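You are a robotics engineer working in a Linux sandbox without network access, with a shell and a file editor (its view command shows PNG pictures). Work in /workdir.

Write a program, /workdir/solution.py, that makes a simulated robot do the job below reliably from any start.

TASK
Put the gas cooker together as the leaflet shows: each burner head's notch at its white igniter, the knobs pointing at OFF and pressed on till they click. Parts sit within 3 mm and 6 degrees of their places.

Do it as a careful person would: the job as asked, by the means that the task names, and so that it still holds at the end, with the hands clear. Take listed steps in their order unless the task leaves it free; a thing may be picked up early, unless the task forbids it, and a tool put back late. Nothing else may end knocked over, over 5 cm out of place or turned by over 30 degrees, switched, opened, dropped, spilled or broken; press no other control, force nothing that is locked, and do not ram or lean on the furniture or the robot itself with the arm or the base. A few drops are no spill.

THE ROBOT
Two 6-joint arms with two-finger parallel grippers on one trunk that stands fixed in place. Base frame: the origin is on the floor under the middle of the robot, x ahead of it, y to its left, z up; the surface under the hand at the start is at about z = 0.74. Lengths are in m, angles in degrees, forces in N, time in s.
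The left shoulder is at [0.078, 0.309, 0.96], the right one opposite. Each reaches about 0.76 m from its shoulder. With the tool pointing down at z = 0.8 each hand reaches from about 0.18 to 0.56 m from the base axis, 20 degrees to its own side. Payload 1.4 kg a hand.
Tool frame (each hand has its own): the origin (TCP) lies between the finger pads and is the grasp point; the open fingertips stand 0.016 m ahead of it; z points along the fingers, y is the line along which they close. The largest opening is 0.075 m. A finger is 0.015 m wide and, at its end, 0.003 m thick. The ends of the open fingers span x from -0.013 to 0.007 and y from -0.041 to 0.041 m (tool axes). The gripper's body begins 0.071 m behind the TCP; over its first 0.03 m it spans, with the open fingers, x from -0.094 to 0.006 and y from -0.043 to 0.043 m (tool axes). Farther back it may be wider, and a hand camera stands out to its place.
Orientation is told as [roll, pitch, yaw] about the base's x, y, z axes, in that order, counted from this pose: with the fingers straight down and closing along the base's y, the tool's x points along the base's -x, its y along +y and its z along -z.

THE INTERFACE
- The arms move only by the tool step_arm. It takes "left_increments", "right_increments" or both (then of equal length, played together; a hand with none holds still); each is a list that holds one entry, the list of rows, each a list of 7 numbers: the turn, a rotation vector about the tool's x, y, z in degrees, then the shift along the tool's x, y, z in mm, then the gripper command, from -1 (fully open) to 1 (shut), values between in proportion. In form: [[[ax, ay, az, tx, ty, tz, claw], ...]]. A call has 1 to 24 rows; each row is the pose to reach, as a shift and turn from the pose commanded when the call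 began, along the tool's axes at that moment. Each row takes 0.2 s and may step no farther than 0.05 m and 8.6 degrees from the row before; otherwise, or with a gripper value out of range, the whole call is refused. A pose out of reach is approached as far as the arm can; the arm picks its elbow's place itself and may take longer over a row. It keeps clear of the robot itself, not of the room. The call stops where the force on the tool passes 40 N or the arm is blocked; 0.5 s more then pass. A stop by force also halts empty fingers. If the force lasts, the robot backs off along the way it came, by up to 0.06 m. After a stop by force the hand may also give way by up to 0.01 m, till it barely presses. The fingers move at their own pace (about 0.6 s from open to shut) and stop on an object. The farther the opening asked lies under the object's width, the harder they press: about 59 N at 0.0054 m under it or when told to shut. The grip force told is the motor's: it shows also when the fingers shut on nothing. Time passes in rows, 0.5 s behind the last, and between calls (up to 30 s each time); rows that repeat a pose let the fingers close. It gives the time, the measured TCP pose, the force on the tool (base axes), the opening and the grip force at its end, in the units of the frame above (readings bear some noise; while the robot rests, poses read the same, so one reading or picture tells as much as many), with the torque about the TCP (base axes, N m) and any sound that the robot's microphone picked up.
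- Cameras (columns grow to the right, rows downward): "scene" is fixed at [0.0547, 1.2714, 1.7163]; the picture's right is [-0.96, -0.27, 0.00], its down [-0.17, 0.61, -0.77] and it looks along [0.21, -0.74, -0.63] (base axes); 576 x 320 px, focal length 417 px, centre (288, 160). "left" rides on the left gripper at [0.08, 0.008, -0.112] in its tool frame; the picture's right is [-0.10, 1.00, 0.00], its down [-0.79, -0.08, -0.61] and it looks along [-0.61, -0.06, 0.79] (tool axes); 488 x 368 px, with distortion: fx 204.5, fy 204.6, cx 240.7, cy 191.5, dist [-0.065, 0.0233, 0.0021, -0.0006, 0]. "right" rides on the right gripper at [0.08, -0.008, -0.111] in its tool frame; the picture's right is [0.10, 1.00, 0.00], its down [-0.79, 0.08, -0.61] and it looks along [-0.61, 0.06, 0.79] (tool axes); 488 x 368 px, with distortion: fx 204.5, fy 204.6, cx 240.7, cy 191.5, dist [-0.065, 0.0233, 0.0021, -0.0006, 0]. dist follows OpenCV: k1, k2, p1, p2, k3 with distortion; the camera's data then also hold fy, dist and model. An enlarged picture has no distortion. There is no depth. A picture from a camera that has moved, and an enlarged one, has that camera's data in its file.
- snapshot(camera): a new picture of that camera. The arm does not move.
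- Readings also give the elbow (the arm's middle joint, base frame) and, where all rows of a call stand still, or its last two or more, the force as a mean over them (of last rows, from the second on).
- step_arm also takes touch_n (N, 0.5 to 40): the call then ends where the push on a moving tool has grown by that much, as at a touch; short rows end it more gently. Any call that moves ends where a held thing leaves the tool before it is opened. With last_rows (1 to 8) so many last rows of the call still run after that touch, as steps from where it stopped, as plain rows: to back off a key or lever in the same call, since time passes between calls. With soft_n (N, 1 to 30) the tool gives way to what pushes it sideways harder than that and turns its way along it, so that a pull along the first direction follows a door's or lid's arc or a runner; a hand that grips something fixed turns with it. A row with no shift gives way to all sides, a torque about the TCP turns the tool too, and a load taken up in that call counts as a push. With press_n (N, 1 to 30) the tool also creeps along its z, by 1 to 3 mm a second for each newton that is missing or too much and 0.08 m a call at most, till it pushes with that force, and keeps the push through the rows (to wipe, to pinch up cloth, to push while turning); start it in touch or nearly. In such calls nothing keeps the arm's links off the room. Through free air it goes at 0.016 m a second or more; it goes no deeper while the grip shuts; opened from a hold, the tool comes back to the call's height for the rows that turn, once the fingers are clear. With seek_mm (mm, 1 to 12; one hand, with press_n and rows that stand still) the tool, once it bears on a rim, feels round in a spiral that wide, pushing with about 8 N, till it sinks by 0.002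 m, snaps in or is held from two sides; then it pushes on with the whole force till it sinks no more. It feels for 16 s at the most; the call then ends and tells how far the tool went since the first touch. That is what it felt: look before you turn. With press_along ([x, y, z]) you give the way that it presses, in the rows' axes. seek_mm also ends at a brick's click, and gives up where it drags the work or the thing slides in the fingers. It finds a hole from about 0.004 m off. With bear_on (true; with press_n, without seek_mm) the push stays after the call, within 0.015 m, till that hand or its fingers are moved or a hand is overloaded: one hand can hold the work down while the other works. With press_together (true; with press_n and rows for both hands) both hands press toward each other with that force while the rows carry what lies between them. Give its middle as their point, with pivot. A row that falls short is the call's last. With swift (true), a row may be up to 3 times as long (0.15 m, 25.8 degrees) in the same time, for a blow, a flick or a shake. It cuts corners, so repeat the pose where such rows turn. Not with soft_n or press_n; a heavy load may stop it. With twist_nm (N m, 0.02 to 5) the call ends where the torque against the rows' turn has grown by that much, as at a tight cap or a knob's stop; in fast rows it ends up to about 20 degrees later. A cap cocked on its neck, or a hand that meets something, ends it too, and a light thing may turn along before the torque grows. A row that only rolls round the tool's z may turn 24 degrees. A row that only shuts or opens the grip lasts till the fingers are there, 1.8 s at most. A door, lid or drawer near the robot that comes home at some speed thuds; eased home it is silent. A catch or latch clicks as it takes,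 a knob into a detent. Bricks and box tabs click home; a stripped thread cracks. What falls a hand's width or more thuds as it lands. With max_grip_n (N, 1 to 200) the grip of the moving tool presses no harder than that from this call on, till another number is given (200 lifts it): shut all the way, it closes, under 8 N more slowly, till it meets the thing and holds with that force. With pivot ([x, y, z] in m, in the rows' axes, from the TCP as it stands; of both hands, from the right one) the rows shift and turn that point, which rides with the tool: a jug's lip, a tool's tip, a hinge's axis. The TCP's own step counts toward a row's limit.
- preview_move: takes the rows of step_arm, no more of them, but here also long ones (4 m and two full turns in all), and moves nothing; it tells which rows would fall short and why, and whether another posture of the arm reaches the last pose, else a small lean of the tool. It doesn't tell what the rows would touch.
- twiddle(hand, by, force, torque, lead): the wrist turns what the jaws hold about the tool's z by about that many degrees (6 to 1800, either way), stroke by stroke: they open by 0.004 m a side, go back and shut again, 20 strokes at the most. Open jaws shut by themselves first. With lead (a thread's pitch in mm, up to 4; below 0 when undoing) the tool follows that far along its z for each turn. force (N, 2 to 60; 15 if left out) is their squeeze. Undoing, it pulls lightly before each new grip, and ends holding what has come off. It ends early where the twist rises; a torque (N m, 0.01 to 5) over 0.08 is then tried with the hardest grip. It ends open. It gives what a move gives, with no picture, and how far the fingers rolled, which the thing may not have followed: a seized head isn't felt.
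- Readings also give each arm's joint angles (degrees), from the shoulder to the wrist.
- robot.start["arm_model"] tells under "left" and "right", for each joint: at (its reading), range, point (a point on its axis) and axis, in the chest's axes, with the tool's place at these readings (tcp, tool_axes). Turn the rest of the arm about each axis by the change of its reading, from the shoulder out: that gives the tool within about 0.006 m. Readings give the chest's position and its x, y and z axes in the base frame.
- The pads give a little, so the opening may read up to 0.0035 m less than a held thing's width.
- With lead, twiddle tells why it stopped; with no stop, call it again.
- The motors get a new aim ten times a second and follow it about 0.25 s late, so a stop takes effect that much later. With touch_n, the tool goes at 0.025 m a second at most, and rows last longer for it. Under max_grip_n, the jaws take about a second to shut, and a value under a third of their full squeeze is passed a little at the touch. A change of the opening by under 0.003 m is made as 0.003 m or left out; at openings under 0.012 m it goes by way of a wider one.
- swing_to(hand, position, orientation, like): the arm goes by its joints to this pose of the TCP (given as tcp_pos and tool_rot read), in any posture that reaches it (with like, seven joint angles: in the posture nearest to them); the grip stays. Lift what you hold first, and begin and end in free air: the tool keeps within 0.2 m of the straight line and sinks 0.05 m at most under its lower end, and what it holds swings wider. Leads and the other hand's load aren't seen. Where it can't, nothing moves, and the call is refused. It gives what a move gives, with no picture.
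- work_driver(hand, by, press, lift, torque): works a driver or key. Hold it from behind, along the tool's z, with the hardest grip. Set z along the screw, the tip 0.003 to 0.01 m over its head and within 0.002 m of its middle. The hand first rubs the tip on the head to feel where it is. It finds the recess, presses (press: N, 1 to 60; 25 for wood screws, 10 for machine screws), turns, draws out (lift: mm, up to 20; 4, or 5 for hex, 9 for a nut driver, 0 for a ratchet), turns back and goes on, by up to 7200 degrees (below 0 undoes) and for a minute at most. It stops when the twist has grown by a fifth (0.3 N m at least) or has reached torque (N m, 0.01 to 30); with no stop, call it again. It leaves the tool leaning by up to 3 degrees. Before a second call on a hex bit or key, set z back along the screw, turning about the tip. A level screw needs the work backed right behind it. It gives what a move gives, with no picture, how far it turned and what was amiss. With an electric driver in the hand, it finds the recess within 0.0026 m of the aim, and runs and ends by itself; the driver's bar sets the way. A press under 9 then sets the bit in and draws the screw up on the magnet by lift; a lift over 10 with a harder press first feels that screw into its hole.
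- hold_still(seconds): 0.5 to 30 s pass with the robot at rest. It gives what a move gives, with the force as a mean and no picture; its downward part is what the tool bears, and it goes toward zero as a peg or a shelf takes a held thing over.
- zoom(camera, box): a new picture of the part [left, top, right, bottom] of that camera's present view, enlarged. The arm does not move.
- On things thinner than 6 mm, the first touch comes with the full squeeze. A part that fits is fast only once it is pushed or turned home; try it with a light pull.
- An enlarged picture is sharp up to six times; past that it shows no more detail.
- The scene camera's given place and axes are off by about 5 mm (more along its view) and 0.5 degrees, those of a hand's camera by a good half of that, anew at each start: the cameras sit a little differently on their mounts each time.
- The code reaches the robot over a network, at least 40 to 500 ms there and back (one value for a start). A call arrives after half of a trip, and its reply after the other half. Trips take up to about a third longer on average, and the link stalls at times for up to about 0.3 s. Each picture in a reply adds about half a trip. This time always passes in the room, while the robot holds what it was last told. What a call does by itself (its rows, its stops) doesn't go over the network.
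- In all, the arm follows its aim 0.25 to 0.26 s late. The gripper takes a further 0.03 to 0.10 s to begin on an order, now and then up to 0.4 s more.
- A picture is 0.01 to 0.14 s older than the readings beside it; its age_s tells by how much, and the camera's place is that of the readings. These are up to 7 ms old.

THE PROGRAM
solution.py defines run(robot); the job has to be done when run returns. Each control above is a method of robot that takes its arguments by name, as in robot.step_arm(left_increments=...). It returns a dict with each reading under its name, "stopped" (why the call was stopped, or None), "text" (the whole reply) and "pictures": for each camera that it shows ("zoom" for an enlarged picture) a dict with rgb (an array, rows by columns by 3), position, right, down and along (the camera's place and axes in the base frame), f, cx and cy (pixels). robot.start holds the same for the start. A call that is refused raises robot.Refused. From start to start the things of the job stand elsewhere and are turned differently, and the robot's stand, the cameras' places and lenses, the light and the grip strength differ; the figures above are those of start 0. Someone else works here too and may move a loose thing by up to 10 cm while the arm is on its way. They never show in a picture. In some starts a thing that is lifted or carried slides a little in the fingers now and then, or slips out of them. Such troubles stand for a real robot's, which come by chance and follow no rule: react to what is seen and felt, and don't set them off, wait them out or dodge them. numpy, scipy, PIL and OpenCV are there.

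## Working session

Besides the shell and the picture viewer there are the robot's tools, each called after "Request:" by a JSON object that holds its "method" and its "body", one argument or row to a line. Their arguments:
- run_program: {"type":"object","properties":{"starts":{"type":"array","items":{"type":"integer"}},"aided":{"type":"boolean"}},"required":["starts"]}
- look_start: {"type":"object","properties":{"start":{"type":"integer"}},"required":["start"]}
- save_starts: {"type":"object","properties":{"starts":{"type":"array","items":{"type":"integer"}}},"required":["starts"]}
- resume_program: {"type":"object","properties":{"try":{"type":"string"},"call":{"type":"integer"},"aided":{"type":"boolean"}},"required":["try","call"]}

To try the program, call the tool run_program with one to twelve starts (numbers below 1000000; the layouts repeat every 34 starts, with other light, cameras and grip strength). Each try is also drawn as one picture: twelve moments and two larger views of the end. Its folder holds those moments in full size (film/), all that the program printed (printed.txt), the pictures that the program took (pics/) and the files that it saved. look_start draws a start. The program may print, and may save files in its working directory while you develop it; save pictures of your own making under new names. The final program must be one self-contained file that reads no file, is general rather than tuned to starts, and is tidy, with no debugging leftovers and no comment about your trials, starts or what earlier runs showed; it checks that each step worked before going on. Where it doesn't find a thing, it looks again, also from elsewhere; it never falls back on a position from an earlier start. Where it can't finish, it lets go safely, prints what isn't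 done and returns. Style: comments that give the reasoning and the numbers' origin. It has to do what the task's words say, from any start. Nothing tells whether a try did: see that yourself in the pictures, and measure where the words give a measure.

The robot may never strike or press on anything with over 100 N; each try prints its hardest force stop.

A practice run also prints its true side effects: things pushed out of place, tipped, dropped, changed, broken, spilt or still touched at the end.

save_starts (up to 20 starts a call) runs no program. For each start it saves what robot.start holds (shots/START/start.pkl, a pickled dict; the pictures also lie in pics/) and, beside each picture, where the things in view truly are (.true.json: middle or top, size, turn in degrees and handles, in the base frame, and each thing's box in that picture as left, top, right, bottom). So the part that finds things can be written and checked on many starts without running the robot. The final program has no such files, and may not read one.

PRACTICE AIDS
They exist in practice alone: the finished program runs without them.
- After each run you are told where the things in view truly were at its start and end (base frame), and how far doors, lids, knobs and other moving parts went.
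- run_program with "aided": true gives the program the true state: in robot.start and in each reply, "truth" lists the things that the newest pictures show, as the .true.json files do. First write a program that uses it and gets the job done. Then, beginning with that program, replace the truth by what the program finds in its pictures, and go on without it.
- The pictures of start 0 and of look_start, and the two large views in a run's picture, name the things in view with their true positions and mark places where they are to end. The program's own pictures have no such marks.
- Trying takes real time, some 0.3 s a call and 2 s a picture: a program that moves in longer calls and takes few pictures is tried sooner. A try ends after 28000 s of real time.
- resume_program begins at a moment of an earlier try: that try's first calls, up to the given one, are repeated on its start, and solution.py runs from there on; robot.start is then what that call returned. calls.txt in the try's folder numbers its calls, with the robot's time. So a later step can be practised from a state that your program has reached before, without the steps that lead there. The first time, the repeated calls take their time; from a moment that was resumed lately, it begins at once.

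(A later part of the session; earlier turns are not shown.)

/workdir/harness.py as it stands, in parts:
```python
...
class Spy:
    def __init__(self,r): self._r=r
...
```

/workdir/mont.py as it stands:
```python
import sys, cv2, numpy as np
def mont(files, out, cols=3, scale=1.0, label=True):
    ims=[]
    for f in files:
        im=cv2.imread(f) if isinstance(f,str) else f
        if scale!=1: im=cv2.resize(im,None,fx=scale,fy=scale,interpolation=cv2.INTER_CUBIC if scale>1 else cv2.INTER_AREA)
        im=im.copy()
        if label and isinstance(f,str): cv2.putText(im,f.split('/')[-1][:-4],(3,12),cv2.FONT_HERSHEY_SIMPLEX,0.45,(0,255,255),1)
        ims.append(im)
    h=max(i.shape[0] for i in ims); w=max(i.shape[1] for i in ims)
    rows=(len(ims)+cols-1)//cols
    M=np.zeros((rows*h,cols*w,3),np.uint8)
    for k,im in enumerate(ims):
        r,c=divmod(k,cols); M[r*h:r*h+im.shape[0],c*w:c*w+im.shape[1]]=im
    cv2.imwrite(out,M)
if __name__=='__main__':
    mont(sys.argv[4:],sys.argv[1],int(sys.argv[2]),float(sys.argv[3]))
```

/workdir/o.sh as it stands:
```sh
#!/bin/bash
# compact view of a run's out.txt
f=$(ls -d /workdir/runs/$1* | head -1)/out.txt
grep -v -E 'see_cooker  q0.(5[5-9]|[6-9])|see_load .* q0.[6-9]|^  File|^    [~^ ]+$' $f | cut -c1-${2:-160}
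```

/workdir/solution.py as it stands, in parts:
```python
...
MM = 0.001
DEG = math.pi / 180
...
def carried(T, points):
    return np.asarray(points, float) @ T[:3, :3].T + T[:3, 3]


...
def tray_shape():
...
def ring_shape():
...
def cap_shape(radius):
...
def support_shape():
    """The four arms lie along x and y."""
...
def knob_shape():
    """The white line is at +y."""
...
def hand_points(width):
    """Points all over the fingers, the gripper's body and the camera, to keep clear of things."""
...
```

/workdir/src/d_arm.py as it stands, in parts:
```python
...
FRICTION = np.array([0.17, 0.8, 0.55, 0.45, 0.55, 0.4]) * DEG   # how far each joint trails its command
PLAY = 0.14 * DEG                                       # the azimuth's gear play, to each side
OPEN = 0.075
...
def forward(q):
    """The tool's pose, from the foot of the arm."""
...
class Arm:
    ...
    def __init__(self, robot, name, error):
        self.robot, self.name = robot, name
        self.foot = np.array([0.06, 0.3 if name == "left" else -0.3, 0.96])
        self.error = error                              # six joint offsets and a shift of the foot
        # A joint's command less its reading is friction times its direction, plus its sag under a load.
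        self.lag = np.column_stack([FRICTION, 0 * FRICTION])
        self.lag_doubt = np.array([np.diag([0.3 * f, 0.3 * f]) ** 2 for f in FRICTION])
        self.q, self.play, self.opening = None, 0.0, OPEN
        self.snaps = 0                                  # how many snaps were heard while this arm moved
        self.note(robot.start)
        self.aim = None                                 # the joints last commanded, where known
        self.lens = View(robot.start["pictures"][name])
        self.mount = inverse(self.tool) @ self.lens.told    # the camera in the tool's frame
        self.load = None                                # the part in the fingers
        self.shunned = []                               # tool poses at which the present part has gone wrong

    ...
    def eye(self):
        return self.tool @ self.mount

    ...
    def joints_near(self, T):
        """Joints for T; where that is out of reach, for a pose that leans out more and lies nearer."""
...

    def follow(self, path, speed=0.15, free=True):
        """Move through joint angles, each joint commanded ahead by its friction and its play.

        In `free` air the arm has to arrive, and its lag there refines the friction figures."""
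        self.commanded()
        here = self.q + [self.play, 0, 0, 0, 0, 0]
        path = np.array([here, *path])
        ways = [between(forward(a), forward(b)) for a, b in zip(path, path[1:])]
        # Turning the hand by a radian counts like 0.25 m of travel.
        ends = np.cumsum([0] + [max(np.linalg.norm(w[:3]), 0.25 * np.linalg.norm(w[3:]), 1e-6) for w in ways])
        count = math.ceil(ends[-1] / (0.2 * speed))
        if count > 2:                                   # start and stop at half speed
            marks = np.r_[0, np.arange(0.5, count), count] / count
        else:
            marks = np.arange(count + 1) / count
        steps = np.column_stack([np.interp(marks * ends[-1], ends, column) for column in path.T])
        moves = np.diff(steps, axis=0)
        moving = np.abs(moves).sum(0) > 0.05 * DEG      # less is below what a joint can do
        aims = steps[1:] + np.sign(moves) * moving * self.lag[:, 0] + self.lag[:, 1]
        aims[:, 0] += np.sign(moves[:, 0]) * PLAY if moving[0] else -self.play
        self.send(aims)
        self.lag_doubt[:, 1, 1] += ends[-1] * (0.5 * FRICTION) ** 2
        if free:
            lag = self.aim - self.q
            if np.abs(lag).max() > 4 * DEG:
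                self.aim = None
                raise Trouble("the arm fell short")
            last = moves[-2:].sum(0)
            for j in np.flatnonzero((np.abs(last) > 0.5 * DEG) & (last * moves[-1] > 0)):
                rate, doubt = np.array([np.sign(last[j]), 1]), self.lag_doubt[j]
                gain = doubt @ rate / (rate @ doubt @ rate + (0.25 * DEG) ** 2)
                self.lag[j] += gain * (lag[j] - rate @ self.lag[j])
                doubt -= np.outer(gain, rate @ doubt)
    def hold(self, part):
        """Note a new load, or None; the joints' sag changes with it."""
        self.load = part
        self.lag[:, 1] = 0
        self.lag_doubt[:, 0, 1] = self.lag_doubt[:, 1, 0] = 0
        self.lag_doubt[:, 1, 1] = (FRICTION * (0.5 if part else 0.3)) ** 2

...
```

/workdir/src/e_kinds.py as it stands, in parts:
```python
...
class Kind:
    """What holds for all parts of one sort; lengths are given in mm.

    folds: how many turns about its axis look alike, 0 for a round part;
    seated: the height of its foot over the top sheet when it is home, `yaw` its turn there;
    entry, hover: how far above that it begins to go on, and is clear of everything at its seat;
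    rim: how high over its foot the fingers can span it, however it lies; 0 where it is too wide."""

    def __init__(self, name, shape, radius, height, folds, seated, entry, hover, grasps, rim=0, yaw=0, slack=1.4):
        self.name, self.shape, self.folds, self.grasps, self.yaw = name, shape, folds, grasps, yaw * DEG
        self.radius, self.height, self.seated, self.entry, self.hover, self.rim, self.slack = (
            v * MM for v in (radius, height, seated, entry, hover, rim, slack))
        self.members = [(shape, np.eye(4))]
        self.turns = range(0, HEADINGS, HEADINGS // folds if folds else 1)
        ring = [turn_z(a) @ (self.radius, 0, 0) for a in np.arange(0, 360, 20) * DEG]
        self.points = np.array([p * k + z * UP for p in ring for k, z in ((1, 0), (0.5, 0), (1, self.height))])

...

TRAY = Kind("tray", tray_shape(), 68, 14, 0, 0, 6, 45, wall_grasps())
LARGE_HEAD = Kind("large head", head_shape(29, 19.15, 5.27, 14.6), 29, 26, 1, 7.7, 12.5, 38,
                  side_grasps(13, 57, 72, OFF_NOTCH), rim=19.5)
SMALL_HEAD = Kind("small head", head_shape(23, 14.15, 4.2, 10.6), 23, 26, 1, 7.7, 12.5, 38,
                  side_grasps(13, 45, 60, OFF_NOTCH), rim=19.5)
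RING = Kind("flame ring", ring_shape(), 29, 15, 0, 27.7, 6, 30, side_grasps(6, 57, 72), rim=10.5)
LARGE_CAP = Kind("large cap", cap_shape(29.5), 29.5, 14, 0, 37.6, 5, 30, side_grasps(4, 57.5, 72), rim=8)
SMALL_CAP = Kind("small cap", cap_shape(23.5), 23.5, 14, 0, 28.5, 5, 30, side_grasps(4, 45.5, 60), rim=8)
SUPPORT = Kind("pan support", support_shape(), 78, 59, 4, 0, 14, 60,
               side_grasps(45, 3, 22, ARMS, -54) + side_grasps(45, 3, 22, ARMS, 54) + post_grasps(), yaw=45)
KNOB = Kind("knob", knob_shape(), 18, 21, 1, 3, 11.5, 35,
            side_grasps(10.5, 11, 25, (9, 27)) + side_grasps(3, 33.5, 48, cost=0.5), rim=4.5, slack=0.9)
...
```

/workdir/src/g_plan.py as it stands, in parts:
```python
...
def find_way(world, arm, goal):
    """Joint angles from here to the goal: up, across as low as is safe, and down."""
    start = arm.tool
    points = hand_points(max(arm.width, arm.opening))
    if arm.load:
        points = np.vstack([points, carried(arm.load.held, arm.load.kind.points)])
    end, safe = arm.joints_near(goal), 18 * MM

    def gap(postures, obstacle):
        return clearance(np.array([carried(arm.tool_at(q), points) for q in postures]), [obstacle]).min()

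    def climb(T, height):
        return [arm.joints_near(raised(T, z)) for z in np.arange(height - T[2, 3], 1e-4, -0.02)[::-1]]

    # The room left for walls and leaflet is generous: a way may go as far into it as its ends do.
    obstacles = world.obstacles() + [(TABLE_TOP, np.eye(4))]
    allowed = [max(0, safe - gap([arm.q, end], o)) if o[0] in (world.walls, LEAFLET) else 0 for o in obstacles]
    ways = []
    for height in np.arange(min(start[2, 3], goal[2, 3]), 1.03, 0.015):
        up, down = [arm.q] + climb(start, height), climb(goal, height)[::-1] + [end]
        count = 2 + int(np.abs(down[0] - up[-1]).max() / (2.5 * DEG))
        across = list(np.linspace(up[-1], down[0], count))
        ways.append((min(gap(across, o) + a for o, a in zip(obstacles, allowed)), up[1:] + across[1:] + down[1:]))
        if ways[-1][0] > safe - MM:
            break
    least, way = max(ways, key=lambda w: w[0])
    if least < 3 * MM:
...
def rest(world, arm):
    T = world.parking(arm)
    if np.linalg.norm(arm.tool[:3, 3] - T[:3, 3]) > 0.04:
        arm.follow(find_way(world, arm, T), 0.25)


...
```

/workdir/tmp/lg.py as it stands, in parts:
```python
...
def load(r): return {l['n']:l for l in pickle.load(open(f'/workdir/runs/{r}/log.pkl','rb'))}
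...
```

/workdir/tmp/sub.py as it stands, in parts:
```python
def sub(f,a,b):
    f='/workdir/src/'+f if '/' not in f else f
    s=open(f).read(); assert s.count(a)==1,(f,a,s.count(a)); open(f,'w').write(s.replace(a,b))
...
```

```bash
cd /workdir; cat tmp/sub.py; cat > tmp/e43.py <<'E'
from sub import *
sub('src/d_arm.py','''PLAY = 0.14 * DEG ''','''SAG = np.array([0, 1.3, 1.3, 6, 6, 6]) * DEG             # how far it yields to a pan support on a 1 m lever
PLAY = 0.14 * DEG ''')
sub('src/d_arm.py','''        # A joint's command less its reading is friction times its direction, plus its sag under a load.
''','''        # Beyond the load's sag, a joint's command less its reading is friction times its direction plus a rest.
''')
sub('src/d_arm.py','''    def follow(self, path, speed=0.15, free=True):
        """Move through joint angles, each joint commanded ahead by its friction and its play.
''','''    def sag(self, q):
        """How far each joint has to be commanded ahead to bear the load."""
        if self.load is None:
            return np.zeros(6)
        here, *nudged = ((forward(q + nudge) @ self.load.held)[2, 3] for nudge in 1e-4 * np.eye(7, 6, -1))
        return SAG * self.load.kind.weight * (np.array(nudged) - here) / 1e-4

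    def follow(self, path, speed=0.15, free=True):
        """Move through joint angles, each joint commanded ahead by its friction, its sag and its play.
''')
sub('src/d_arm.py','''np.sign(moves) * moving * self.lag[:, 0] + self.lag[:, 1]
''','''np.sign(moves) * moving * self.lag[:, 0] + self.lag[:, 1] + [self.sag(q) for q in steps[1:]]
''')
sub('src/d_arm.py','''            lag = self.aim - self.q
''','''            lag = self.aim - self.q - self.sag(self.q)
''')
sub('src/d_arm.py','''(FRICTION * (0.5 if part else 0.3)) ** 2''','''(FRICTION * (0.4 if part else 0.3)) ** 2''')
sub('src/e_kinds.py','''    folds: how many turns''','''    weight: as a share of a pan support's, by how far the joints yield to it;
    folds: how many turns''')
sub('src/e_kinds.py','''    def __init__(self, name, shape, radius, height, folds, seated, entry, hover, grasps, rim=0, yaw=0, slack=1.4):
        self.name, self.shape, self.folds, self.grasps, self.yaw = name, shape, folds, grasps, yaw * DEG
''','''    def __init__(self, name, shape, radius, height, weight, folds, seated, entry, hover, grasps,
                 rim=0, yaw=0, slack=1.4):
        self.name, self.shape, self.weight, self.folds, self.grasps = name, shape, weight, folds, grasps
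        self.yaw = yaw * DEG
''')
sub('src/e_kinds.py','tray_shape(), 68, 14, 0,','tray_shape(), 68, 14, 0.55, 0,')
sub('src/e_kinds.py','14.6), 29, 26, 1,','14.6), 29, 26, 0.9, 1,')
sub('src/e_kinds.py','10.6), 23, 26, 1,','10.6), 23, 26, 0.45, 1,')
sub('src/e_kinds.py','ring_shape(), 29, 15, 0,','ring_shape(), 29, 15, 1, 0,')
sub('src/e_kinds.py','cap_shape(29.5), 29.5, 14, 0,','cap_shape(29.5), 29.5, 14, 0.7, 0,')
sub('src/e_kinds.py','cap_shape(23.5), 23.5, 14, 0,','cap_shape(23.5), 23.5, 14, 0.4, 0,')
sub('src/e_kinds.py','support_shape(), 78, 59, 4,','support_shape(), 78, 59, 1, 4,')
sub('src/e_kinds.py','knob_shape(), 18, 21, 1,','knob_shape(), 18, 21, 0.1, 1,')
sub('src/g_plan.py','''    points = hand_points(max(arm.width, arm.opening))
    if arm.load:
        points = np.vstack([points, carried(arm.load.held, arm.load.kind.points)])
    end, safe = arm.joints_near(goal), 18 * MM
''','''    end, points, safe = arm.joints_near(goal), hand_points(max(arm.width, arm.opening)), 18 * MM
    if arm.load:                                        # a wide part droops more, and may tip in the fingers
        points = np.vstack([points, carried(arm.load.held, arm.load.kind.points)])
        safe += 0.28 * arm.load.kind.radius
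''')
sub('src/g_plan.py','np.arange(min(start[2, 3], goal[2, 3]), 1.03, 0.015)','np.arange(min(start[2, 3], goal[2, 3]), 1.05, 0.015)')
E
PYTHONPATH=$PYTHONPATH:tmp python tmp/e43.py && ./build.sh && python -c "
import numpy as np;print(np.eye(7,6,-1))
import harness" && cp dev_solution.py solution.py
```

```text
def sub(f,a,b):
    f='/workdir/src/'+f if '/' not in f else f
    s=open(f).read(); assert s.count(a)==1,(f,a,s.count(a)); open(f,'w').write(s.replace(a,b))
def between_(f,a,b,new):
    """replace from the start of a up to (not including) b"""
    f='/workdir/src/'+f if '/' not in f else f
    s=open(f).read(); assert s.count(a)==1,(f,a,s.count(a)); i=s.index(a); j=s.index(b,i+1) if b else len(s); open(f,'w').write(s[:i]+new+s[j:])
[[0. 0. 0. 0. 0. 0.]
 [1. 0. 0. 0. 0. 0.]
 [0. 1. 0. 0. 0. 0.]
 [0. 0. 1. 0. 0. 0.]
 [0. 0. 0. 1. 0. 0.]
 [0. 0. 0. 0. 1. 0.]
 [0. 0. 0. 0. 0. 1.]]
```

Request:
{"method": "run_program", "body": {
  "starts": [7,11,13,25,29,23,5,14,18,22,27,30],
  "aided": true
}}

```text
start 7: the program ran to its end; ended at 758 s after 625 calls; force stops 0; side effects: none; picture: runs/023_start7/film.png
truly, at the start (base frame, m): gas cooker middle [0.556, 0.175, 0.786], turned -90.0 degrees; burner tray middle [0.412, 0.684, 0.747], turned -14.0 degrees; large burner head middle [0.33, -0.058, 0.753], turned -127.0 degrees; brass flame ring middle [0.343, 0.06, 0.747], turned -104.0 degrees; large burner cap middle [0.51, 0.454, 0.747], turned 19.0 degrees; pan support middle [0.64, 0.603, 0.77], turned -79.0 degrees; burner tray middle [0.421, -0.219, 0.747], turned 63.0 degrees; small burner head middle [0.414, 0.447, 0.753], turned 116.0 degrees; small burner cap middle [0.329, 0.136, 0.747], turned -94.0 degrees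; pan support middle [0.69, -0.172, 0.77], turned -170.0 degrees; control knob middle [0.365, 0.221, 0.75], turned -100.0 degrees; control knob middle [0.326, 0.312, 0.75], turned -119.0 degrees
truly, at the end (base frame, m): gas cooker middle [0.556, 0.175, 0.786], turned -90.0 degrees; burner tray middle [0.591, 0.288, 0.809], turned -49.0 degrees; large burner head middle [0.592, 0.288, 0.823], turned -90.0 degrees; brass flame ring middle [0.592, 0.288, 0.837], turned -54.0 degrees; large burner cap middle [0.592, 0.288, 0.846], turned 28.0 degrees; pan support middle [0.59, 0.289, 0.832], turned -180.0 degrees; burner tray middle [0.593, 0.084, 0.809], turned 102.0 degrees; small burner head middle [0.593, 0.084, 0.823], turned -89.0 degrees; small burner cap middle [0.593, 0.083, 0.837], turned -94.0 degrees; pan support middle [0.594, 0.082, 0.832], turned -180.0 degrees; control knob middle [0.466, 0.139, 0.816], turned -89.0 degrees; control knob middle [0.466, 0.231, 0.816], turned -90.0 degrees
Trying anew, as a move ended early: stopped in row 6 (left hand): the held thing left the tool; the commanded 
Trying anew, as the tray is not on its seat.
Trying anew, as a move ended early: stopped in row 4 (left hand): the held thing left the tool; the commanded 
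The cooker is put together.
real 1794s

start 11: the program ran to its end; ended at 842 s after 751 calls; force stops 0; side effects: none; picture: runs/023_start11/film.png
truly, at the start (base frame, m): gas cooker middle [0.616, 0.179, 0.786], turned 99.0 degrees; burner tray middle [0.421, 0.673, 0.747], turned -67.0 degrees; large burner head middle [0.384, -0.037, 0.753], turned -177.0 degrees; brass flame ring middle [0.388, 0.077, 0.747], turned -105.0 degrees; large burner cap middle [0.388, 0.419, 0.747], turned -165.0 degrees; pan support middle [0.642, 0.621, 0.77], turned -36.0 degrees; burner tray middle [0.44, -0.207, 0.747], turned 57.0 degrees; small burner head middle [0.373, 0.504, 0.753], turned 173.0 degrees; small burner cap middle [0.357, 0.177, 0.747], turned -99.0 degrees; pan support middle [0.694, -0.171, 0.77], turned -2.0 degrees; control knob middle [0.398, 0.254, 0.75], turned 36.0 degrees; control knob middle [0.375, 0.325, 0.75], turned 37.0 degrees
truly, at the end (base frame, m): gas cooker middle [0.617, 0.179, 0.786], turned 99.0 degrees; burner tray middle [0.567, 0.264, 0.809], turned -120.0 degrees; large burner head middle [0.599, 0.062, 0.823], turned 99.0 degrees; brass flame ring middle [0.598, 0.062, 0.837], turned -109.0 degrees; large burner cap middle [0.599, 0.061, 0.846], turned 142.0 degrees; pan support middle [0.567, 0.265, 0.832], turned -88.0 degrees; burner tray middle [0.598, 0.062, 0.809], turned 95.0 degrees; small burner head middle [0.566, 0.264, 0.823], turned 99.0 degrees; small burner cap middle [0.566, 0.263, 0.837], turned -80.0 degrees; pan support middle [0.598, 0.061, 0.832], turned 9.0 degrees; control knob middle [0.7, 0.228, 0.816], turned 99.0 degrees; control knob middle [0.386, 0.346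, 0.75], turned 78.0 degrees
Trying anew, as out of reach.
Trying anew, as the knob does not go on.
Trying anew, as the cooker is not seen clearly.
Stopped, as neither hand can get at the knob.
Not put on: knob
real 2669s

start 13: the program ran to its end; ended at 742 s after 541 calls; force stops 0; side effects: none; picture: runs/023_start13/film.png
truly, at the start (base frame, m): gas cooker middle [0.571, 0.238, 0.786], turned 85.0 degrees; burner tray middle [0.486, 0.699, 0.747], turned 91.0 degrees; large burner head middle [0.342, -0.009, 0.753], turned -136.0 degrees; brass flame ring middle [0.349, 0.118, 0.747], turned -94.0 degrees; large burner cap middle [0.37, 0.466, 0.747], turned -52.0 degrees; pan support middle [0.755, 0.572, 0.77], turned 95.0 degrees; burner tray middle [0.473, -0.175, 0.747], turned 16.0 degrees; small burner head middle [0.325, 0.573, 0.753], turned -178.0 degrees; small burner cap middle [0.327, 0.19, 0.747], turned -90.0 degrees; pan support middle [0.675, -0.171, 0.77], turned -29.0 degrees; control knob middle [0.308, 0.259, 0.75], turned -36.0 degrees; control knob middle [0.374, 0.354, 0.75], turned -88.0 degrees
truly, at the end (base frame, m): gas cooker middle [0.571, 0.238, 0.786], turned 85.0 degrees; burner tray middle [0.542, 0.331, 0.809], turned 44.0 degrees; large burner head middle [0.526, 0.128, 0.823], turned 85.0 degrees; brass flame ring middle [0.527, 0.127, 0.837], turned -58.0 degrees; large burner cap middle [0.526, 0.127, 0.846], turned -87.0 degrees; pan support middle [0.542, 0.331, 0.832], turned 85.0 degrees; burner tray middle [0.525, 0.128, 0.809], turned 42.0 degrees; small burner head middle [0.543, 0.331, 0.823], turned 85.0 degrees; small burner cap middle [0.544, 0.331, 0.837], turned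 -84.0 degrees; pan support middle [0.527, 0.127, 0.832], turned -5.0 degrees; control knob middle [0.656, 0.173, 0.816], turned 88.0 degrees; control knob middle [0.664, 0.265, 0.816], turned 82.0 degrees
Trying anew, as the pan support is not seen in the fingers.
The cooker is put together.
real 1752s

start 25: the program ran to its end; ended at 962 s after 714 calls; force stops 0; side effects: none; picture: runs/023_start25/film.png
truly, at the start (base frame, m): gas cooker middle [0.587, 0.233, 0.786], turned 93.0 degrees; burner tray middle [0.512, 0.581, 0.747], turned -121.0 degrees; large burner head middle [0.401, -0.135, 0.753], turned 0.0 degrees; brass flame ring middle [0.445, -0.046, 0.747], turned -88.0 degrees; large burner cap middle [0.356, 0.349, 0.747], turned -80.0 degrees; pan support middle [0.716, 0.569, 0.77], turned 69.0 degrees; burner tray middle [0.477, -0.309, 0.747], turned 177.0 degrees; small burner head middle [0.363, 0.461, 0.753], turned 133.0 degrees; small burner cap middle [0.385, 0.063, 0.747], turned -48.0 degrees; pan support middle [0.651, -0.193, 0.77], turned 179.0 degrees; control knob middle [0.38, 0.153, 0.75], turned -102.0 degrees; control knob middle [0.361, 0.243, 0.75], turned -47.0 degrees
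truly, at the end (base frame, m): gas cooker middle [0.588, 0.233, 0.786], turned 93.0 degrees; burner tray middle [0.548, 0.321, 0.809], turned -157.0 degrees; large burner head middle [0.557, 0.117, 0.823], turned 93.0 degrees; brass flame ring middle [0.557, 0.117, 0.837], turned -93.0 degrees; large burner cap middle [0.558, 0.117, 0.846], turned -125.0 degrees; pan support middle [0.548, 0.32, 0.832], turned 2.0 degrees; burner tray middle [0.557, 0.117, 0.809], turned -147.0 degrees; small burner head middle [0.547, 0.322, 0.823], turned 93.0 degrees; small burner cap middle [0.548, 0.322, 0.837], turned 27.0 degrees; pan support middle [0.557, 0.118, 0.832], turned -177.0 degrees; control knob middle [0.676, 0.272, 0.816], turned 92.0 degrees; control knob middle [0.68, 0.18, 0.816], turned 93.0 degrees
Trying anew, as the pan support is not on its seat.
Trying anew, as out of reach.
Trying anew, as the knob does not go on.
The cooker is put together.
real 2868s

start 29: the program ran to its end; ended at 391 s after 243 calls; force stops 0; side effects: none; picture: runs/023_start29/film.png
truly, at the start (base frame, m): gas cooker middle [0.517, 0.189, 0.786], turned -90.0 degrees; burner tray middle [0.385, 0.586, 0.747], turned 167.0 degrees; large burner head middle [0.461, -0.102, 0.753], turned 140.0 degrees; brass flame ring middle [0.315, -0.03, 0.747], turned 173.0 degrees; large burner cap middle [0.697, 0.484, 0.747], turned -98.0 degrees; pan support middle [0.566, 0.696, 0.77], turned 1.0 degrees; burner tray middle [0.41, -0.257, 0.747], turned 11.0 degrees; small burner head middle [0.425, 0.448, 0.753], turned -132.0 degrees; small burner cap middle [0.309, 0.076, 0.747], turned -96.0 degrees; pan support middle [0.612, -0.273, 0.77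], turned 36.0 degrees; control knob middle [0.334, 0.195, 0.75], turned -111.0 degrees; control knob middle [0.328, 0.359, 0.75], turned -168.0 degrees
truly, at the end (base frame, m): 
Trying anew, as a move ended early: stopped in row 7 (left hand): the held thing left the tool; the commanded 
Stopped, as neither hand can get at the large head.
Not put on: large head, small head, flame ring, large cap, small cap, pan support, pan support, knob, knob
real 880s

start 23: the program ran to its end; ended at 294 s after 297 calls; force stops 0; side effects: none; picture: runs/023_start23/film.png
truly, at the start (base frame, m): gas cooker middle [0.432, 0.121, 0.786], turned -86.0 degrees; burner tray middle [0.375, 0.485, 0.747], turned -24.0 degrees; large burner head middle [0.238, -0.085, 0.753], turned -26.0 degrees; brass flame ring middle [0.431, -0.218, 0.747], turned -46.0 degrees; large burner cap middle [0.238, 0.265, 0.747], turned -83.0 degrees; pan support middle [0.59, 0.509, 0.77], turned -60.0 degrees; burner tray middle [0.293, -0.257, 0.747], turned -85.0 degrees; small burner head middle [0.207, 0.371, 0.753], turned -36.0 degrees; small burner cap middle [0.239, 0.023, 0.747], turned -177.0 degrees; pan support middle [0.474, -0.371, 0.77], turned -18.0 degrees; control knob middle [0.25, 0.145, 0.75], turned -128.0 degrees; control knob middle [0.186, 0.183, 0.75], turned 121.0 degrees
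truly, at the end (base frame, m): gas cooker middle [0.432, 0.121, 0.786], turned -86.0 degrees; burner tray middle [0.46, 0.236, 0.809], turned -48.0 degrees; large burner head middle [0.46, 0.236, 0.823], turned -81.0 degrees; brass flame ring middle [0.46, 0.236, 0.837], turned -11.0 degrees; large burner cap middle [0.238, 0.265, 0.747], turned -83.0 degrees; pan support middle [0.59, 0.509, 0.77], turned -60.0 degrees; burner tray middle [0.475, 0.032, 0.809], turned 39.0 degrees; small burner head middle [0.475, 0.033, 0.823], turned -85.0 degrees; small burner cap middle [0.239, 0.023, 0.747], turned -177.0 degrees; pan support middle [0.474, -0.371, 0.77], turned -18.0 degrees; control knob middle [0.25, 0.145, 0.75], turned -128.0 degrees
Stopped, as neither hand can get at the large cap.
Not put on: large cap, small cap, pan support, pan support, knob, knob
real 865s

start 5: the program ran to its end; ended at 698 s after 566 calls; force stops 0; side effects: none; picture: runs/023_start5/film.png
truly, at the start (base frame, m): gas cooker middle [0.539, 0.224, 0.786], turned 92.0 degrees; burner tray middle [0.342, 0.565, 0.747], turned 26.0 degrees; large burner head middle [0.264, -0.104, 0.753], turned 168.0 degrees; brass flame ring middle [0.373, -0.057, 0.747], turned -38.0 degrees; large burner cap middle [0.28, 0.307, 0.747], turned -82.0 degrees; pan support middle [0.56, 0.559, 0.77], turned 33.0 degrees; burner tray middle [0.396, -0.316, 0.747], turned -154.0 degrees; small burner head middle [0.273, 0.39, 0.753], turned -69.0 degrees; small burner cap middle [0.27, 0.067, 0.747], turned -47.0 degrees; pan support middle [0.584, -0.131, 0.77], turned 92.0 degrees; control knob middle [0.295, 0.155, 0.75], turned -167.0 degrees; control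 knob middle [0.364, 0.231, 0.75], turned 178.0 degrees
truly, at the end (base frame, m): gas cooker middle [0.539, 0.224, 0.786], turned 92.0 degrees; burner tray middle [0.499, 0.314, 0.809], turned -11.0 degrees; large burner head middle [0.508, 0.11, 0.823], turned 92.0 degrees; brass flame ring middle [0.507, 0.11, 0.837], turned -26.0 degrees; large burner cap middle [0.507, 0.11, 0.846], turned -150.0 degrees; pan support middle [0.5, 0.313, 0.832], turned 92.0 degrees; burner tray middle [0.507, 0.11, 0.809], turned -115.0 degrees; small burner head middle [0.499, 0.314, 0.823], turned 92.0 degrees; small burner cap middle [0.499, 0.314, 0.837], turned -45.0 degrees; pan support middle [0.507, 0.11, 0.832], turned 92.0 degrees; control knob middle [0.631, 0.171, 0.816], turned 87.0 degrees; control knob middle [0.627, 0.263, 0.816], turned 93.0 degrees
Trying anew, as a move ended early: stopped in row 4 (left hand): the held thing left the tool; the commanded 
Stopped, as neither hand can get at the knob.
Not put on: knob
real 1817s

start 14: the program ran to its end; ended at 1023 s after 813 calls; force stops 0; side effects: none; picture: runs/023_start14/film.png
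truly, at the start (base frame, m): gas cooker middle [0.613, 0.128, 0.786], turned -92.0 degrees; burner tray middle [0.448, 0.606, 0.747], turned -165.0 degrees; large burner head middle [0.423, -0.07, 0.753], turned -112.0 degrees; brass flame ring middle [0.357, 0.021, 0.747], turned -92.0 degrees; large burner cap middle [0.417, 0.309, 0.747], turned -95.0 degrees; pan support middle [0.68, 0.603, 0.77], turned -134.0 degrees; burner tray middle [0.416, -0.281, 0.747], turned 50.0 degrees; small burner head middle [0.522, 0.454, 0.753], turned 108.0 degrees; small burner cap middle [0.433, 0.063, 0.747], turned -68.0 degrees; pan support middle [0.625, -0.291, 0.77], turned -110.0 degrees; control knob middle [0.378, 0.144, 0.75], turned -86.0 degrees; control knob middle [0.43, 0.155, 0.75], turned -92.0 degrees
truly, at the end (base frame, m): gas cooker middle [0.613, 0.128, 0.786], turned -92.0 degrees; burner tray middle [0.652, 0.24, 0.809], turned 150.0 degrees; large burner head middle [0.653, 0.24, 0.823], turned -92.0 degrees; brass flame ring middle [0.653, 0.24, 0.837], turned -54.0 degrees; large burner cap middle [0.652, 0.239, 0.846], turned -97.0 degrees; pan support middle [0.651, 0.241, 0.832], turned 178.0 degrees; burner tray middle [0.645, 0.035, 0.809], turned 70.0 degrees; small burner head middle [0.646, 0.035, 0.823], turned -91.0 degrees; small burner cap middle [0.646, 0.035, 0.837], turned -53.0 degrees; pan support middle [0.645, 0.036, 0.832], turned -91.0 degrees; control knob middle [0.521, 0.096, 0.816], turned -92.0 degrees; control knob middle [0.525, 0.188, 0.816], turned -93.0 degrees
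Trying anew, as the fingers missed the tray.
Trying anew, as out of reach.
Trying anew, as the small cap is not on its seat.
Trying anew, as the pan support does not go on.
The cooker is put together.
real 2253s

start 18: the program ran to its end; ended at 613 s after 445 calls; force stops 0; side effects: none; picture: runs/023_start18/film.png
truly, at the start (base frame, m): gas cooker middle [0.584, 0.149, 0.786], turned -82.0 degrees; burner tray middle [0.447, 0.616, 0.747], turned -180.0 degrees; large burner head middle [0.439, -0.175, 0.753], turned 173.0 degrees; brass flame ring middle [0.319, -0.021, 0.747], turned 169.0 degrees; large burner cap middle [0.54, 0.439, 0.747], turned -17.0 degrees; pan support middle [0.711, 0.615, 0.77], turned -117.0 degrees; burner tray middle [0.439, -0.32, 0.747], turned -119.0 degrees; small burner head middle [0.398, 0.48, 0.753], turned -174.0 degrees; small burner cap middle [0.366, 0.083, 0.747], turned -79.0 degrees; pan support middle [0.726, -0.188, 0.77], turned -5.0 degrees; control knob middle [0.39, 0.241, 0.75], turned -92.0 degrees; control knob middle [0.379, 0.176, 0.75], turned 57.0 degrees
truly, at the end (base frame, m): gas cooker middle [0.584, 0.149, 0.786], turned -82.0 degrees; burner tray middle [0.603, 0.267, 0.809], turned 131.0 degrees; large burner head middle [0.604, 0.267, 0.823], turned -81.0 degrees; brass flame ring middle [0.603, 0.266, 0.837], turned -163.0 degrees; large burner cap middle [0.603, 0.267, 0.846], turned -38.0 degrees; pan support middle [0.603, 0.268, 0.832], turned -172.0 degrees; burner tray middle [0.632, 0.064, 0.809], turned -95.0 degrees; small burner head middle [0.633, 0.064, 0.823], turned -82.0 degrees; small burner cap middle [0.633, 0.064, 0.837], turned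 -59.0 degrees; pan support middle [0.633, 0.064, 0.832], turned 9.0 degrees; control knob middle [0.487, 0.193, 0.816], turned -82.0 degrees; control knob middle [0.5, 0.102, 0.816], turned -82.0 degrees
The cooker is put together.
real 1507s

start 22: the program ran to its end; ended at 449 s after 425 calls; force stops 0; side effects: none; picture: runs/023_start22/film.png
truly, at the start (base frame, m): gas cooker middle [0.466, 0.289, 0.786], turned -90.0 degrees; burner tray middle [0.306, 0.623, 0.747], turned 112.0 degrees; large burner head middle [0.407, 0.018, 0.753], turned 62.0 degrees; brass flame ring middle [0.295, 0.058, 0.747], turned -89.0 degrees; large burner cap middle [0.29, 0.393, 0.747], turned -81.0 degrees; pan support middle [0.601, 0.72, 0.77], turned -43.0 degrees; burner tray middle [0.361, -0.187, 0.747], turned -112.0 degrees; small burner head middle [0.266, 0.476, 0.753], turned -155.0 degrees; small burner cap middle [0.262, 0.173, 0.747], turned -77.0 degrees; pan support middle [0.619, -0.062, 0.77], turned -106.0 degrees; control knob middle [0.293, 0.245, 0.75], turned 90.0 degrees; control knob middle [0.268, 0.319, 0.75], turned 179.0 degrees
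truly, at the end (base frame, m): gas cooker middle [0.466, 0.289, 0.786], turned -90.0 degrees; burner tray middle [0.502, 0.401, 0.809], turned 73.0 degrees; large burner head middle [0.504, 0.401, 0.823], turned -90.0 degrees; brass flame ring middle [0.504, 0.402, 0.837], turned -49.0 degrees; large burner cap middle [0.503, 0.401, 0.846], turned -71.0 degrees; pan support middle [0.504, 0.4, 0.832], turned 0.0 degrees; burner tray middle [0.501, 0.197, 0.809], turned -12.0 degrees; small burner head middle [0.501, 0.197, 0.823], turned -90.0 degrees; small burner cap middle [0.501, 0.197, 0.837], turned -27.0 degrees; pan support middle [0.501, 0.196, 0.832], turned -90.0 degrees
The cooker is put together.
real 1210s

start 27: the program ran to its end; ended at 520 s after 421 calls; force stops 0; side effects: none; picture: runs/023_start27/film.png
truly, at the start (base frame, m): gas cooker middle [0.508, 0.218, 0.786], turned -78.0 degrees; burner tray middle [0.365, 0.689, 0.747], turned -92.0 degrees; large burner head middle [0.281, -0.007, 0.753], turned 62.0 degrees; brass flame ring middle [0.265, 0.102, 0.747], turned -101.0 degrees; large burner cap middle [0.28, 0.455, 0.747], turned -107.0 degrees; pan support middle [0.604, 0.604, 0.77], turned 170.0 degrees; burner tray middle [0.364, -0.207, 0.747], turned 4.0 degrees; small burner head middle [0.426, 0.512, 0.753], turned 57.0 degrees; small burner cap middle [0.257, 0.203, 0.747], turned -93.0 degrees; pan support middle [0.56, -0.181, 0.77], turned -96.0 degrees; control knob middle [0.227, 0.265, 0.75], turned -104.0 degrees; control knob middle [0.297, 0.328, 0.75], turned -92.0 degrees
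truly, at the end (base frame, m): gas cooker middle [0.508, 0.218, 0.786], turned -78.0 degrees; burner tray middle [0.519, 0.336, 0.809], turned -139.0 degrees; large burner head middle [0.519, 0.335, 0.823], turned -78.0 degrees; brass flame ring middle [0.518, 0.335, 0.837], turned 12.0 degrees; large burner cap middle [0.519, 0.336, 0.846], turned -135.0 degrees; pan support middle [0.518, 0.337, 0.832], turned 102.0 degrees; burner tray middle [0.561, 0.136, 0.809], turned 106.0 degrees; small burner head middle [0.562, 0.136, 0.823], turned -77.0 degrees; small burner cap middle [0.562, 0.136, 0.837], turned -30.0 degrees; pan support middle [0.562, 0.136, 0.832], turned -78.0 degrees; control knob middle [0.427, 0.165, 0.816], turned -76.0 degrees
The cooker is put together.
real 1281s

start 30: the program ran to its end; ended at 593 s after 493 calls; force stops 0; side effects: none; picture: runs/023_start30/film.png
truly, at the start (base frame, m): gas cooker middle [0.494, 0.111, 0.786], turned -94.0 degrees; burner tray middle [0.359, 0.649, 0.747], turned -53.0 degrees; large burner head middle [0.266, -0.081, 0.753], turned -128.0 degrees; brass flame ring middle [0.306, 0.057, 0.747], turned -90.0 degrees; large burner cap middle [0.295, 0.312, 0.747], turned -57.0 degrees; pan support middle [0.681, 0.519, 0.77], turned 53.0 degrees; burner tray middle [0.353, -0.223, 0.747], turned 89.0 degrees; small burner head middle [0.437, 0.436, 0.753], turned 166.0 degrees; small burner cap middle [0.24, 0.444, 0.747], turned 130.0 degrees; pan support middle [0.598, -0.27, 0.77], turned 108.0 degrees; control knob middle [0.255, 0.15, 0.75], turned 137.0 degrees; control knob middle [0.255, 0.215, 0.75], turned 175.0 degrees
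truly, at the end (base frame, m): gas cooker middle [0.494, 0.111, 0.786], turned -94.0 degrees; burner tray middle [0.537, 0.222, 0.809], turned -109.0 degrees; large burner head middle [0.538, 0.222, 0.823], turned -95.0 degrees; brass flame ring middle [0.538, 0.222, 0.837], turned -76.0 degrees; large burner cap middle [0.538, 0.221, 0.846], turned -102.0 degrees; pan support middle [0.539, 0.223, 0.832], turned -4.0 degrees; burner tray middle [0.523, 0.018, 0.809], turned 144.0 degrees; small burner head middle [0.524, 0.018, 0.823], turned -96.0 degrees; small burner cap middle [0.524, 0.018, 0.837], turned 23.0 degrees; pan support middle [0.524, 0.018, 0.832], turned 176.0 degrees; control knob middle [0.402, 0.083, 0.816], turned -94.0 degrees; control knob middle [0.409, 0.175, 0.816], turned -94.0 degrees
Trying anew, as a move ended early: stopped in row 4 (left hand): the held thing left the tool; the commanded 
The cooker is put together.
real 1438s
```

```bash
cd /workdir; ./o.sh 023_start29 200 | tail -n 32; echo ======; ./o.sh 023_start23 170 | tail -n 48
```

```text
large head right cost 2.4 lean 0 span 57 swing 0 from [0.466, -0.104, 0.74] tilt 0 via [ 0.42 -0.09] t=268
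     239_see_part large head q0.93 k0.89 [-0.4 1.0 -1.0|0.1 -0.1 0.2]
     240_see_part large head q0.85 k0.82 [0.8 0.4 -0.8|0.2 -0.3 -0.0]
   at [-0.1 0.7 -1.1|0.2 -0.0 0.0]
   held [-1.7 -1.4 2.2|-0.0 -0.0 -0.2] width 56.6
   release large head [0.42, -0.09, 0.741] tilt 0 lean 0
large head left cost 0.4 lean 24 span 57 swing 0 from [0.42, -0.09, 0.74] tilt 0  t=293
     243_see_part large head q0.89 k0.89 [0.9 0.1 3.7|0.7 -0.6 -0.6]
     244_see_part large head q0.92 k0.90 [-1.1 0.3 3.4|0.9 -0.6 0.2]
   at [-0.7 -0.4 -1.3|0.0 0.0 -0.1]
   held [0.3 -0.4 -1.0|0.9 -0.7 -0.1] width 57.1
    !! 315.5 stopped in row 7 (left hand): the held thing left the tool; the commanded pose is now the measured one ["left joints allow a turn about the tool's z of: [100.0, -130.0]", 'heard: thud', '
Trying anew, as a move ended early: stopped in row 7 (left hand): the held thing left the tool; the commanded pose is now the measured one.
   release large head [0.441, -0.067, 0.876] tilt 1 lean 24
  tile right [ 0.44 -0.07  0.74] large_head:0.43@0.47,-0.04,0.74 large_head:0.29@0.43,-0.03,0.74 large_head:0.28@0.50,-0.03,0.74 large_head:0.24@0.40,0.08,0.74 17 cpu 4 TRUE []
    id large head [ 0.47 -0.04  0.74] 267 large_cap:0.68/0.00/t0 270 large_head:0.56/0.46/t179 272 large_head:0.37/0.43/t144 -> None
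    id large head [ 0.43 -0.03  0.74] 293 large_head:0.78/0.85/t116 291 large_head:0.74/0.86/t64 292 large_head:0.25/0.70/t117 -> large head [0.441, -0.027, 0.772] tilt 64
large head left cost 4.7 lean 6 span 57 swing 0 from [0.441, -0.039, 0.767] tilt 64 ASIDE t=326
     297_see_part large head q0.25 k0.42 [5.0 -6.6 10.1|-10.6 10.0 -110.3]
   NOT THERE
  tile right [ 0.44 -0.04  0.74] large_head:0.44@0.47,-0.04,0.74 large_head:0.34@0.52,-0.03,0.74 large_head:0.31@0.43,-0.02,0.74 large_head:0.23@0.39,0.10,0.74 19 cpu 4 TRUE []
    id large head [ 0.47 -0.04  0.74] 326 large_head:0.71/0.86/t67 319 large_cap:0.68/0.00/t0 322 large_head:0.56/0.52/t179 -> large head [0.489, -0.025, 0.771] tilt 67
large head right cost 6.5 lean 18 span 57 swing 0 from [0.489, -0.037, 0.766] tilt 67 ASIDE t=356
     328_see_part large head q0.30 k0.36 [1.9 18.8 21.0|-2.1 0.1 -112.8]
   NOT THERE
  tile right [ 0.49 -0.04  0.74] large_head:0.44@0.47,-0.04,0.74 large_head:0.33@0.56,-0.02,0.74 large_head:0.31@0.53,-0.02,0.74 large_head:0.29@0.43,-0.02,0.74 23 cpu 4 TRUE []
    id large head [ 0.47 -0.04  0.74] 353 large_head:0.50/0.73/t178 349 flame_ring:0.48/0.00/t0 350 large_cap:0.48/0.00/t0 -> None
    id large head [ 0.56 -0.02  0.74] 375 large_head:0.82/0.86/t114 374 large_head:0.70/0.86/t66 376 large_head:0.54/0.70/t45 -> large head [0.555, 0.003, 0.774] tilt 114
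large head NO PLAN
Stopped, as neither hand can get at the large head.
Not put on: large head, small head, flame ring, large cap, small cap, pan support, pan support, knob, knob
real 880s
======
   held [-0.4 -0.4 0.9|-0.5 0.5 -0.2] width 56.8
   miss [4.3 2.0 41.8|-0.2 -0.2 -2.6]
   miss [0.4 2.3 22.0|0.8 -0.2 -0.0]
   miss [-0.0 0.9 17.9|0.3 -0.1 0.0]
   miss [-0.4 -0.4 5.9|0.1 -0.1 -0.0]
   miss [-0.5 0.3 0.5|0.3 -0.0 -0.0]
     199_see_seated large head q0.85 k0.90 [-0.5 0.2 0.3|-0.0 -0.1 -0.0]
   SEATED large head [-0.4 0.2 0.0|-0.0 -0.1 -0.0]
small head left cost 2.5 lean 25 span 45 swing 0 from [0.202, 0.375, 0.74] tilt 0 via [0.32 0.45] t=211
     200_see_part small head q0.87 k0.79 [-3.5 -2.3 3.2|0.1 0.1 -0.3]
   may_go True
     201_see_part small head q0.89 k0.80 [0.5 -1.4 3.7|0.1 0.4 -0.2]
   at [1.2 0.4 0.6|-0.0 0.2 -0.2]
   held [0.9 1.7 0.7|0.7 0.5 0.1] width 44.9
   release small head [0.319, 0.451, 0.742] tilt 0 lean 25
small head left cost 0.1 lean 12 span 45 swing 0 from [0.32, 0.45, 0.74] tilt 0  t=231
     204_see_part small head q0.90 k0.84 [-0.1 3.6 0.6|0.7 0.2 -0.0]
     205_see_part small head q0.86 k0.88 [-0.1 -2.4 0.4|0.6 0.5 -0.0]
   at [0.7 -0.9 0.5|-0.0 0.1 -0.2]
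   held [0.2 1.0 0.9|0.9 0.4 0.1] width 44.9
   miss [-0.7 -0.6 40.3|0.2 0.7 0.2]
   miss [-0.8 -1.9 13.5|-0.4 0.1 -0.7]
     215_see_cooker  q0.52 k0.00 [-0.0 0.2 -0.4|0.4 -0.7 0.1]
   miss [0.4 -0.4 16.1|-0.4 0.4 -0.0]
   miss [0.0 0.0 6.9|0.4 -0.4 -0.1]
   miss [-0.1 0.7 1.0|0.2 -0.1 0.2]
     224_see_seated small head q0.87 k0.87 [-0.2 0.3 0.1|0.1 -0.1 0.8]
   SEATED small head [-0.2 0.4 0.0|0.1 -0.1 0.8]
flame ring left cost 2.3 lean 42 span 57 swing 0 from [0.432, -0.214, 0.74] tilt 0  t=262
     225_see_part flame ring q0.84 k0.00 [1.5 -0.2 3.9|-1.2 0.3 0.0]
     226_see_part flame ring q0.86 k0.00 [-0.0 0.8 4.1|-1.5 0.3 0.0]
   at [1.2 0.6 0.9|-0.3 0.1 0.0]
    lag [ 0.1  -2.66 -0.56 -0.8  -0.08  0.09] q [-56.4  69.   51.4  19.8  -9.3 -12.2] ["left joints allow a turn about the tool's z of: [130.0, -100.0]"]
   held [-0.5 0.2 1.1|-1.5 0.2 -0.1] width 57.0
   miss [1.5 -2.0 34.3|-0.0 -0.6 -0.0]
     233_see_cooker  q0.53 k0.34 [-0.5 -0.4 0.8|-0.3 0.0 -0.0]
   miss [0.4 -1.7 17.2|-0.7 -0.4 -0.1]
   miss [-1.1 -0.1 11.1|-0.2 0.1 -0.1]
   miss [0.1 0.0 2.6|-0.2 -0.2 -0.0]
     242_see_cooker  q0.52 k0.22 [-0.4 -0.3 0.3|0.2 -0.0 -0.1]
   miss [0.9 -0.8 2.5|0.1 0.2 0.1]
    lag [ 0.08  1.25  0.42 -2.22 -0.14 -0.4 ] q [ -9.8  12.1 130.2  -4.1  -2.5  -3.3] ["left joints allow a turn about the tool's z of: [120.0, -110.0]"]
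     245_see_seated flame ring q0.87 k0.00 [0.2 -0.5 0.3|0.2 0.1 -0.0]
   SEATED flame ring [0.6 -0.8 0.0|0.2 0.1 -0.0]
large cap NO PLAN
Stopped, as neither hand can get at the large cap.
Not put on: large cap, small cap, pan support, pan support, knob, knob
real 865s
```

```bash
cd /workdir; ./o.sh 023_start5 170 | tail -n 62
```

```text
   miss [0.5 -0.6 7.1|-1.2 0.1 0.3]
     370_see_cooker  q0.44 k0.64 [-2.0 1.7 -1.1|0.3 -0.1 0.3]
     371_see_cooker  q0.44 k0.64 [-1.9 1.7 -1.1|0.3 -0.1 0.3]
     372_see_cooker  q0.40 k0.63 [-0.1 0.1 -0.0|-0.0 0.0 0.0]
   miss [0.3 -2.0 1.5|-0.8 0.2 -1.1]
   press 18
   press 30
    !! 618.0 None ["left joints allow a turn about the tool's z of: [110.0, -130.0]", 'heard: snap']
     373_see_cooker  q0.43 k0.35 [-1.3 -0.3 -0.2|0.0 0.3 -0.2]
     374_see_cooker  q0.42 k0.62 [-2.1 0.7 0.7|0.2 0.0 0.1]
     375_see_cooker  q0.35 k0.39 [-0.0 -0.3 0.3|-0.1 -0.1 -0.2]
     376_see_seated knob q0.81 k0.78 [0.5 -1.2 -0.2|-0.2 0.2 -4.0]
   SEATED knob [0.7 -1.0 0.0|-0.2 0.2 -4.0]
INSPECT t=624
     379_see_seated large cap q0.82 k0.00 [-0.2 0.6 -0.6|0.1 -0.5 -0.2]
   SEATED large cap [-0.4 0.3 0.0|0.1 -0.5 -0.2]
     382_see_seated pan support q0.73 k0.70 [0.5 -0.8 0.1|-0.1 0.1 -0.2]
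   SEATED pan support [0.6 -0.7 0.0|-0.1 0.1 -0.2]
     385_see_seated knob q0.93 k0.93 [0.3 -0.7 0.0|-0.1 0.1 -0.9]
   SEATED knob [0.3 -0.8 0.0|-0.1 0.1 -0.9]
     388_see_seated knob q0.88 k0.88 [0.7 -0.3 0.0|0.2 -0.1 -0.8]
   SEATED knob [0.7 -0.3 0.0|0.2 -0.1 -0.8]
     391_see_seated knob q0.83 k0.86 [-0.3 -0.9 -0.6|0.2 0.2 -0.9]
   SEATED knob [0.1 -0.4 0.0|0.2 0.2 -0.9]
     393_see_cooker  q0.54 k0.61 [0.0 -0.1 -0.1|-0.1 0.0 -0.0]
     394_see_seated knob q0.91 k0.92 [1.3 0.1 0.8|0.1 0.0 -0.3]
   SEATED knob [1.2 -0.6 0.0|0.1 0.0 -0.3]
     397_see_seated pan support q0.68 k0.76 [-0.6 -0.6 0.1|0.2 -0.3 0.2]
   SEATED pan support [-0.6 -0.6 0.0|0.2 -0.3 0.2]
     400_see_seated small cap q0.83 k0.00 [-0.1 0.4 -0.1|-0.0 -0.1 -0.0]
   SEATED small cap [-0.2 0.4 0.0|-0.0 -0.1 -0.0]
knob left cost 0.9 lean 34 span 34 swing 0 from [0.632, 0.164, 0.805] tilt 0 ASIDE t=649
     401_see_part knob q0.91 k0.86 [-1.4 -0.4 -1.4|-0.4 -0.0 0.2]
     402_see_part knob q0.80 k0.89 [0.3 -0.2 0.8|-0.0 0.2 0.0]
   at [1.1 -0.2 -1.1|0.1 0.3 -0.0]
    lag [ 0.   -1.8  -1.73  2.43  0.   -0.3 ] q [-12.4  56.9  59.3  31.1   0.7  -0.7] ["left joints allow a turn about the tool's z of: [120.0, -120.0]"]
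   held [-0.5 -1.2 -0.4|-0.4 0.2 0.5] width 32.8
    !! 664.4 stopped in row 4 (left hand): the held thing left the tool; the commanded pose is now the measured one ["left joints allow a turn about the tool's z of: [120
Trying anew, as a move ended early: stopped in row 4 (left hand): the held thing left the tool; the commanded pose is now the measured one.
   release knob [0.629, 0.16, 0.892] tilt 1 lean 35
  tile left [0.63 0.16 0.8 ] knob:0.53@0.65,0.27,0.81 knob:0.48@0.72,0.29,0.74 knob:0.47@0.63,0.26,0.83 knob:0.46@0.64,0.25,0.81 190 cpu 4 TRUE ['knob [0.631, 0.171, 0.81
    id knob [0.65 0.27 0.81] 412 knob:0.56/0.23/t133 411 knob:0.46/0.44/t0 416 knob:0.43/0.56/t42 -> None
    id knob [0.72 0.29 0.74] 425 knob:0.58/0.00/t135 428 knob:0.39/0.54/t42 423 small_cap:0.36/0.00/t0 -> None
    id knob [0.63 0.26 0.83] 439 knob:0.53/0.25/t46 438 knob:0.49/0.00/t133 441 knob:0.37/0.62/t121 -> None
    id knob [0.64 0.25 0.81] 451 knob:0.50/0.00/t133 456 knob:0.48/0.26/t88 452 knob:0.44/0.26/t46 -> None
    id knob [0.71 0.27 0.74] 466 knob:0.87/0.86/t55 464 knob:0.72/0.00/t133 463 knob:0.46/0.56/t0 -> knob [0.715, 0.285, 0.761] tilt 133
INSPECT t=668
     472_see_seated pan support q0.72 k0.69 [0.3 0.2 -0.2|0.1 -0.2 0.0]
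   SEATED pan support [0.2 0.2 0.0|0.1 -0.2 0.0]
     475_see_seated large cap q0.83 k0.00 [0.4 0.1 -0.1|0.2 -0.2 0.1]
   SEATED large cap [0.4 0.1 0.0|0.2 -0.2 0.1]
     477_see_cooker  q0.54 k0.55 [0.1 0.0 0.1|0.1 0.1 -0.0]
     478_see_seated knob q0.90 k0.91 [-0.3 0.0 0.1|-0.2 0.2 -0.1]
   SEATED knob [-0.3 -0.1 0.0|-0.2 0.2 -0.1]
     481_see_seated pan support q0.66 k0.75 [-0.1 -0.3 -0.1|-0.1 -0.3 0.0]
   SEATED pan support [-0.1 -0.3 0.0|-0.1 -0.3 0.0]
     484_see_seated small cap q0.82 k0.00 [0.3 0.2 -0.2|-0.1 -0.1 -0.0]
   SEATED small cap [0.2 0.2 0.0|-0.1 -0.1 -0.0]
knob NO PLAN
Stopped, as neither hand can get at the knob.
Not put on: knob
real 1817s
```

```bash
cd /workdir; python mont.py tmp/m.png 3 1 runs/023_start29/ov/{267,270,293,326,375}_*.png runs/023_start5/ov/466_*.png; ls runs/023_start29/ov | sed -n 262,272p | paste -sd' '
```

```text
262_look_for_new.png 263_look_for_new.png 264_identify.png 265_identify.png 266_identify.png 267_identify.png 268_identify.png 269_identify.png 270_identify.png 271_identify.png 272_identify.png
```

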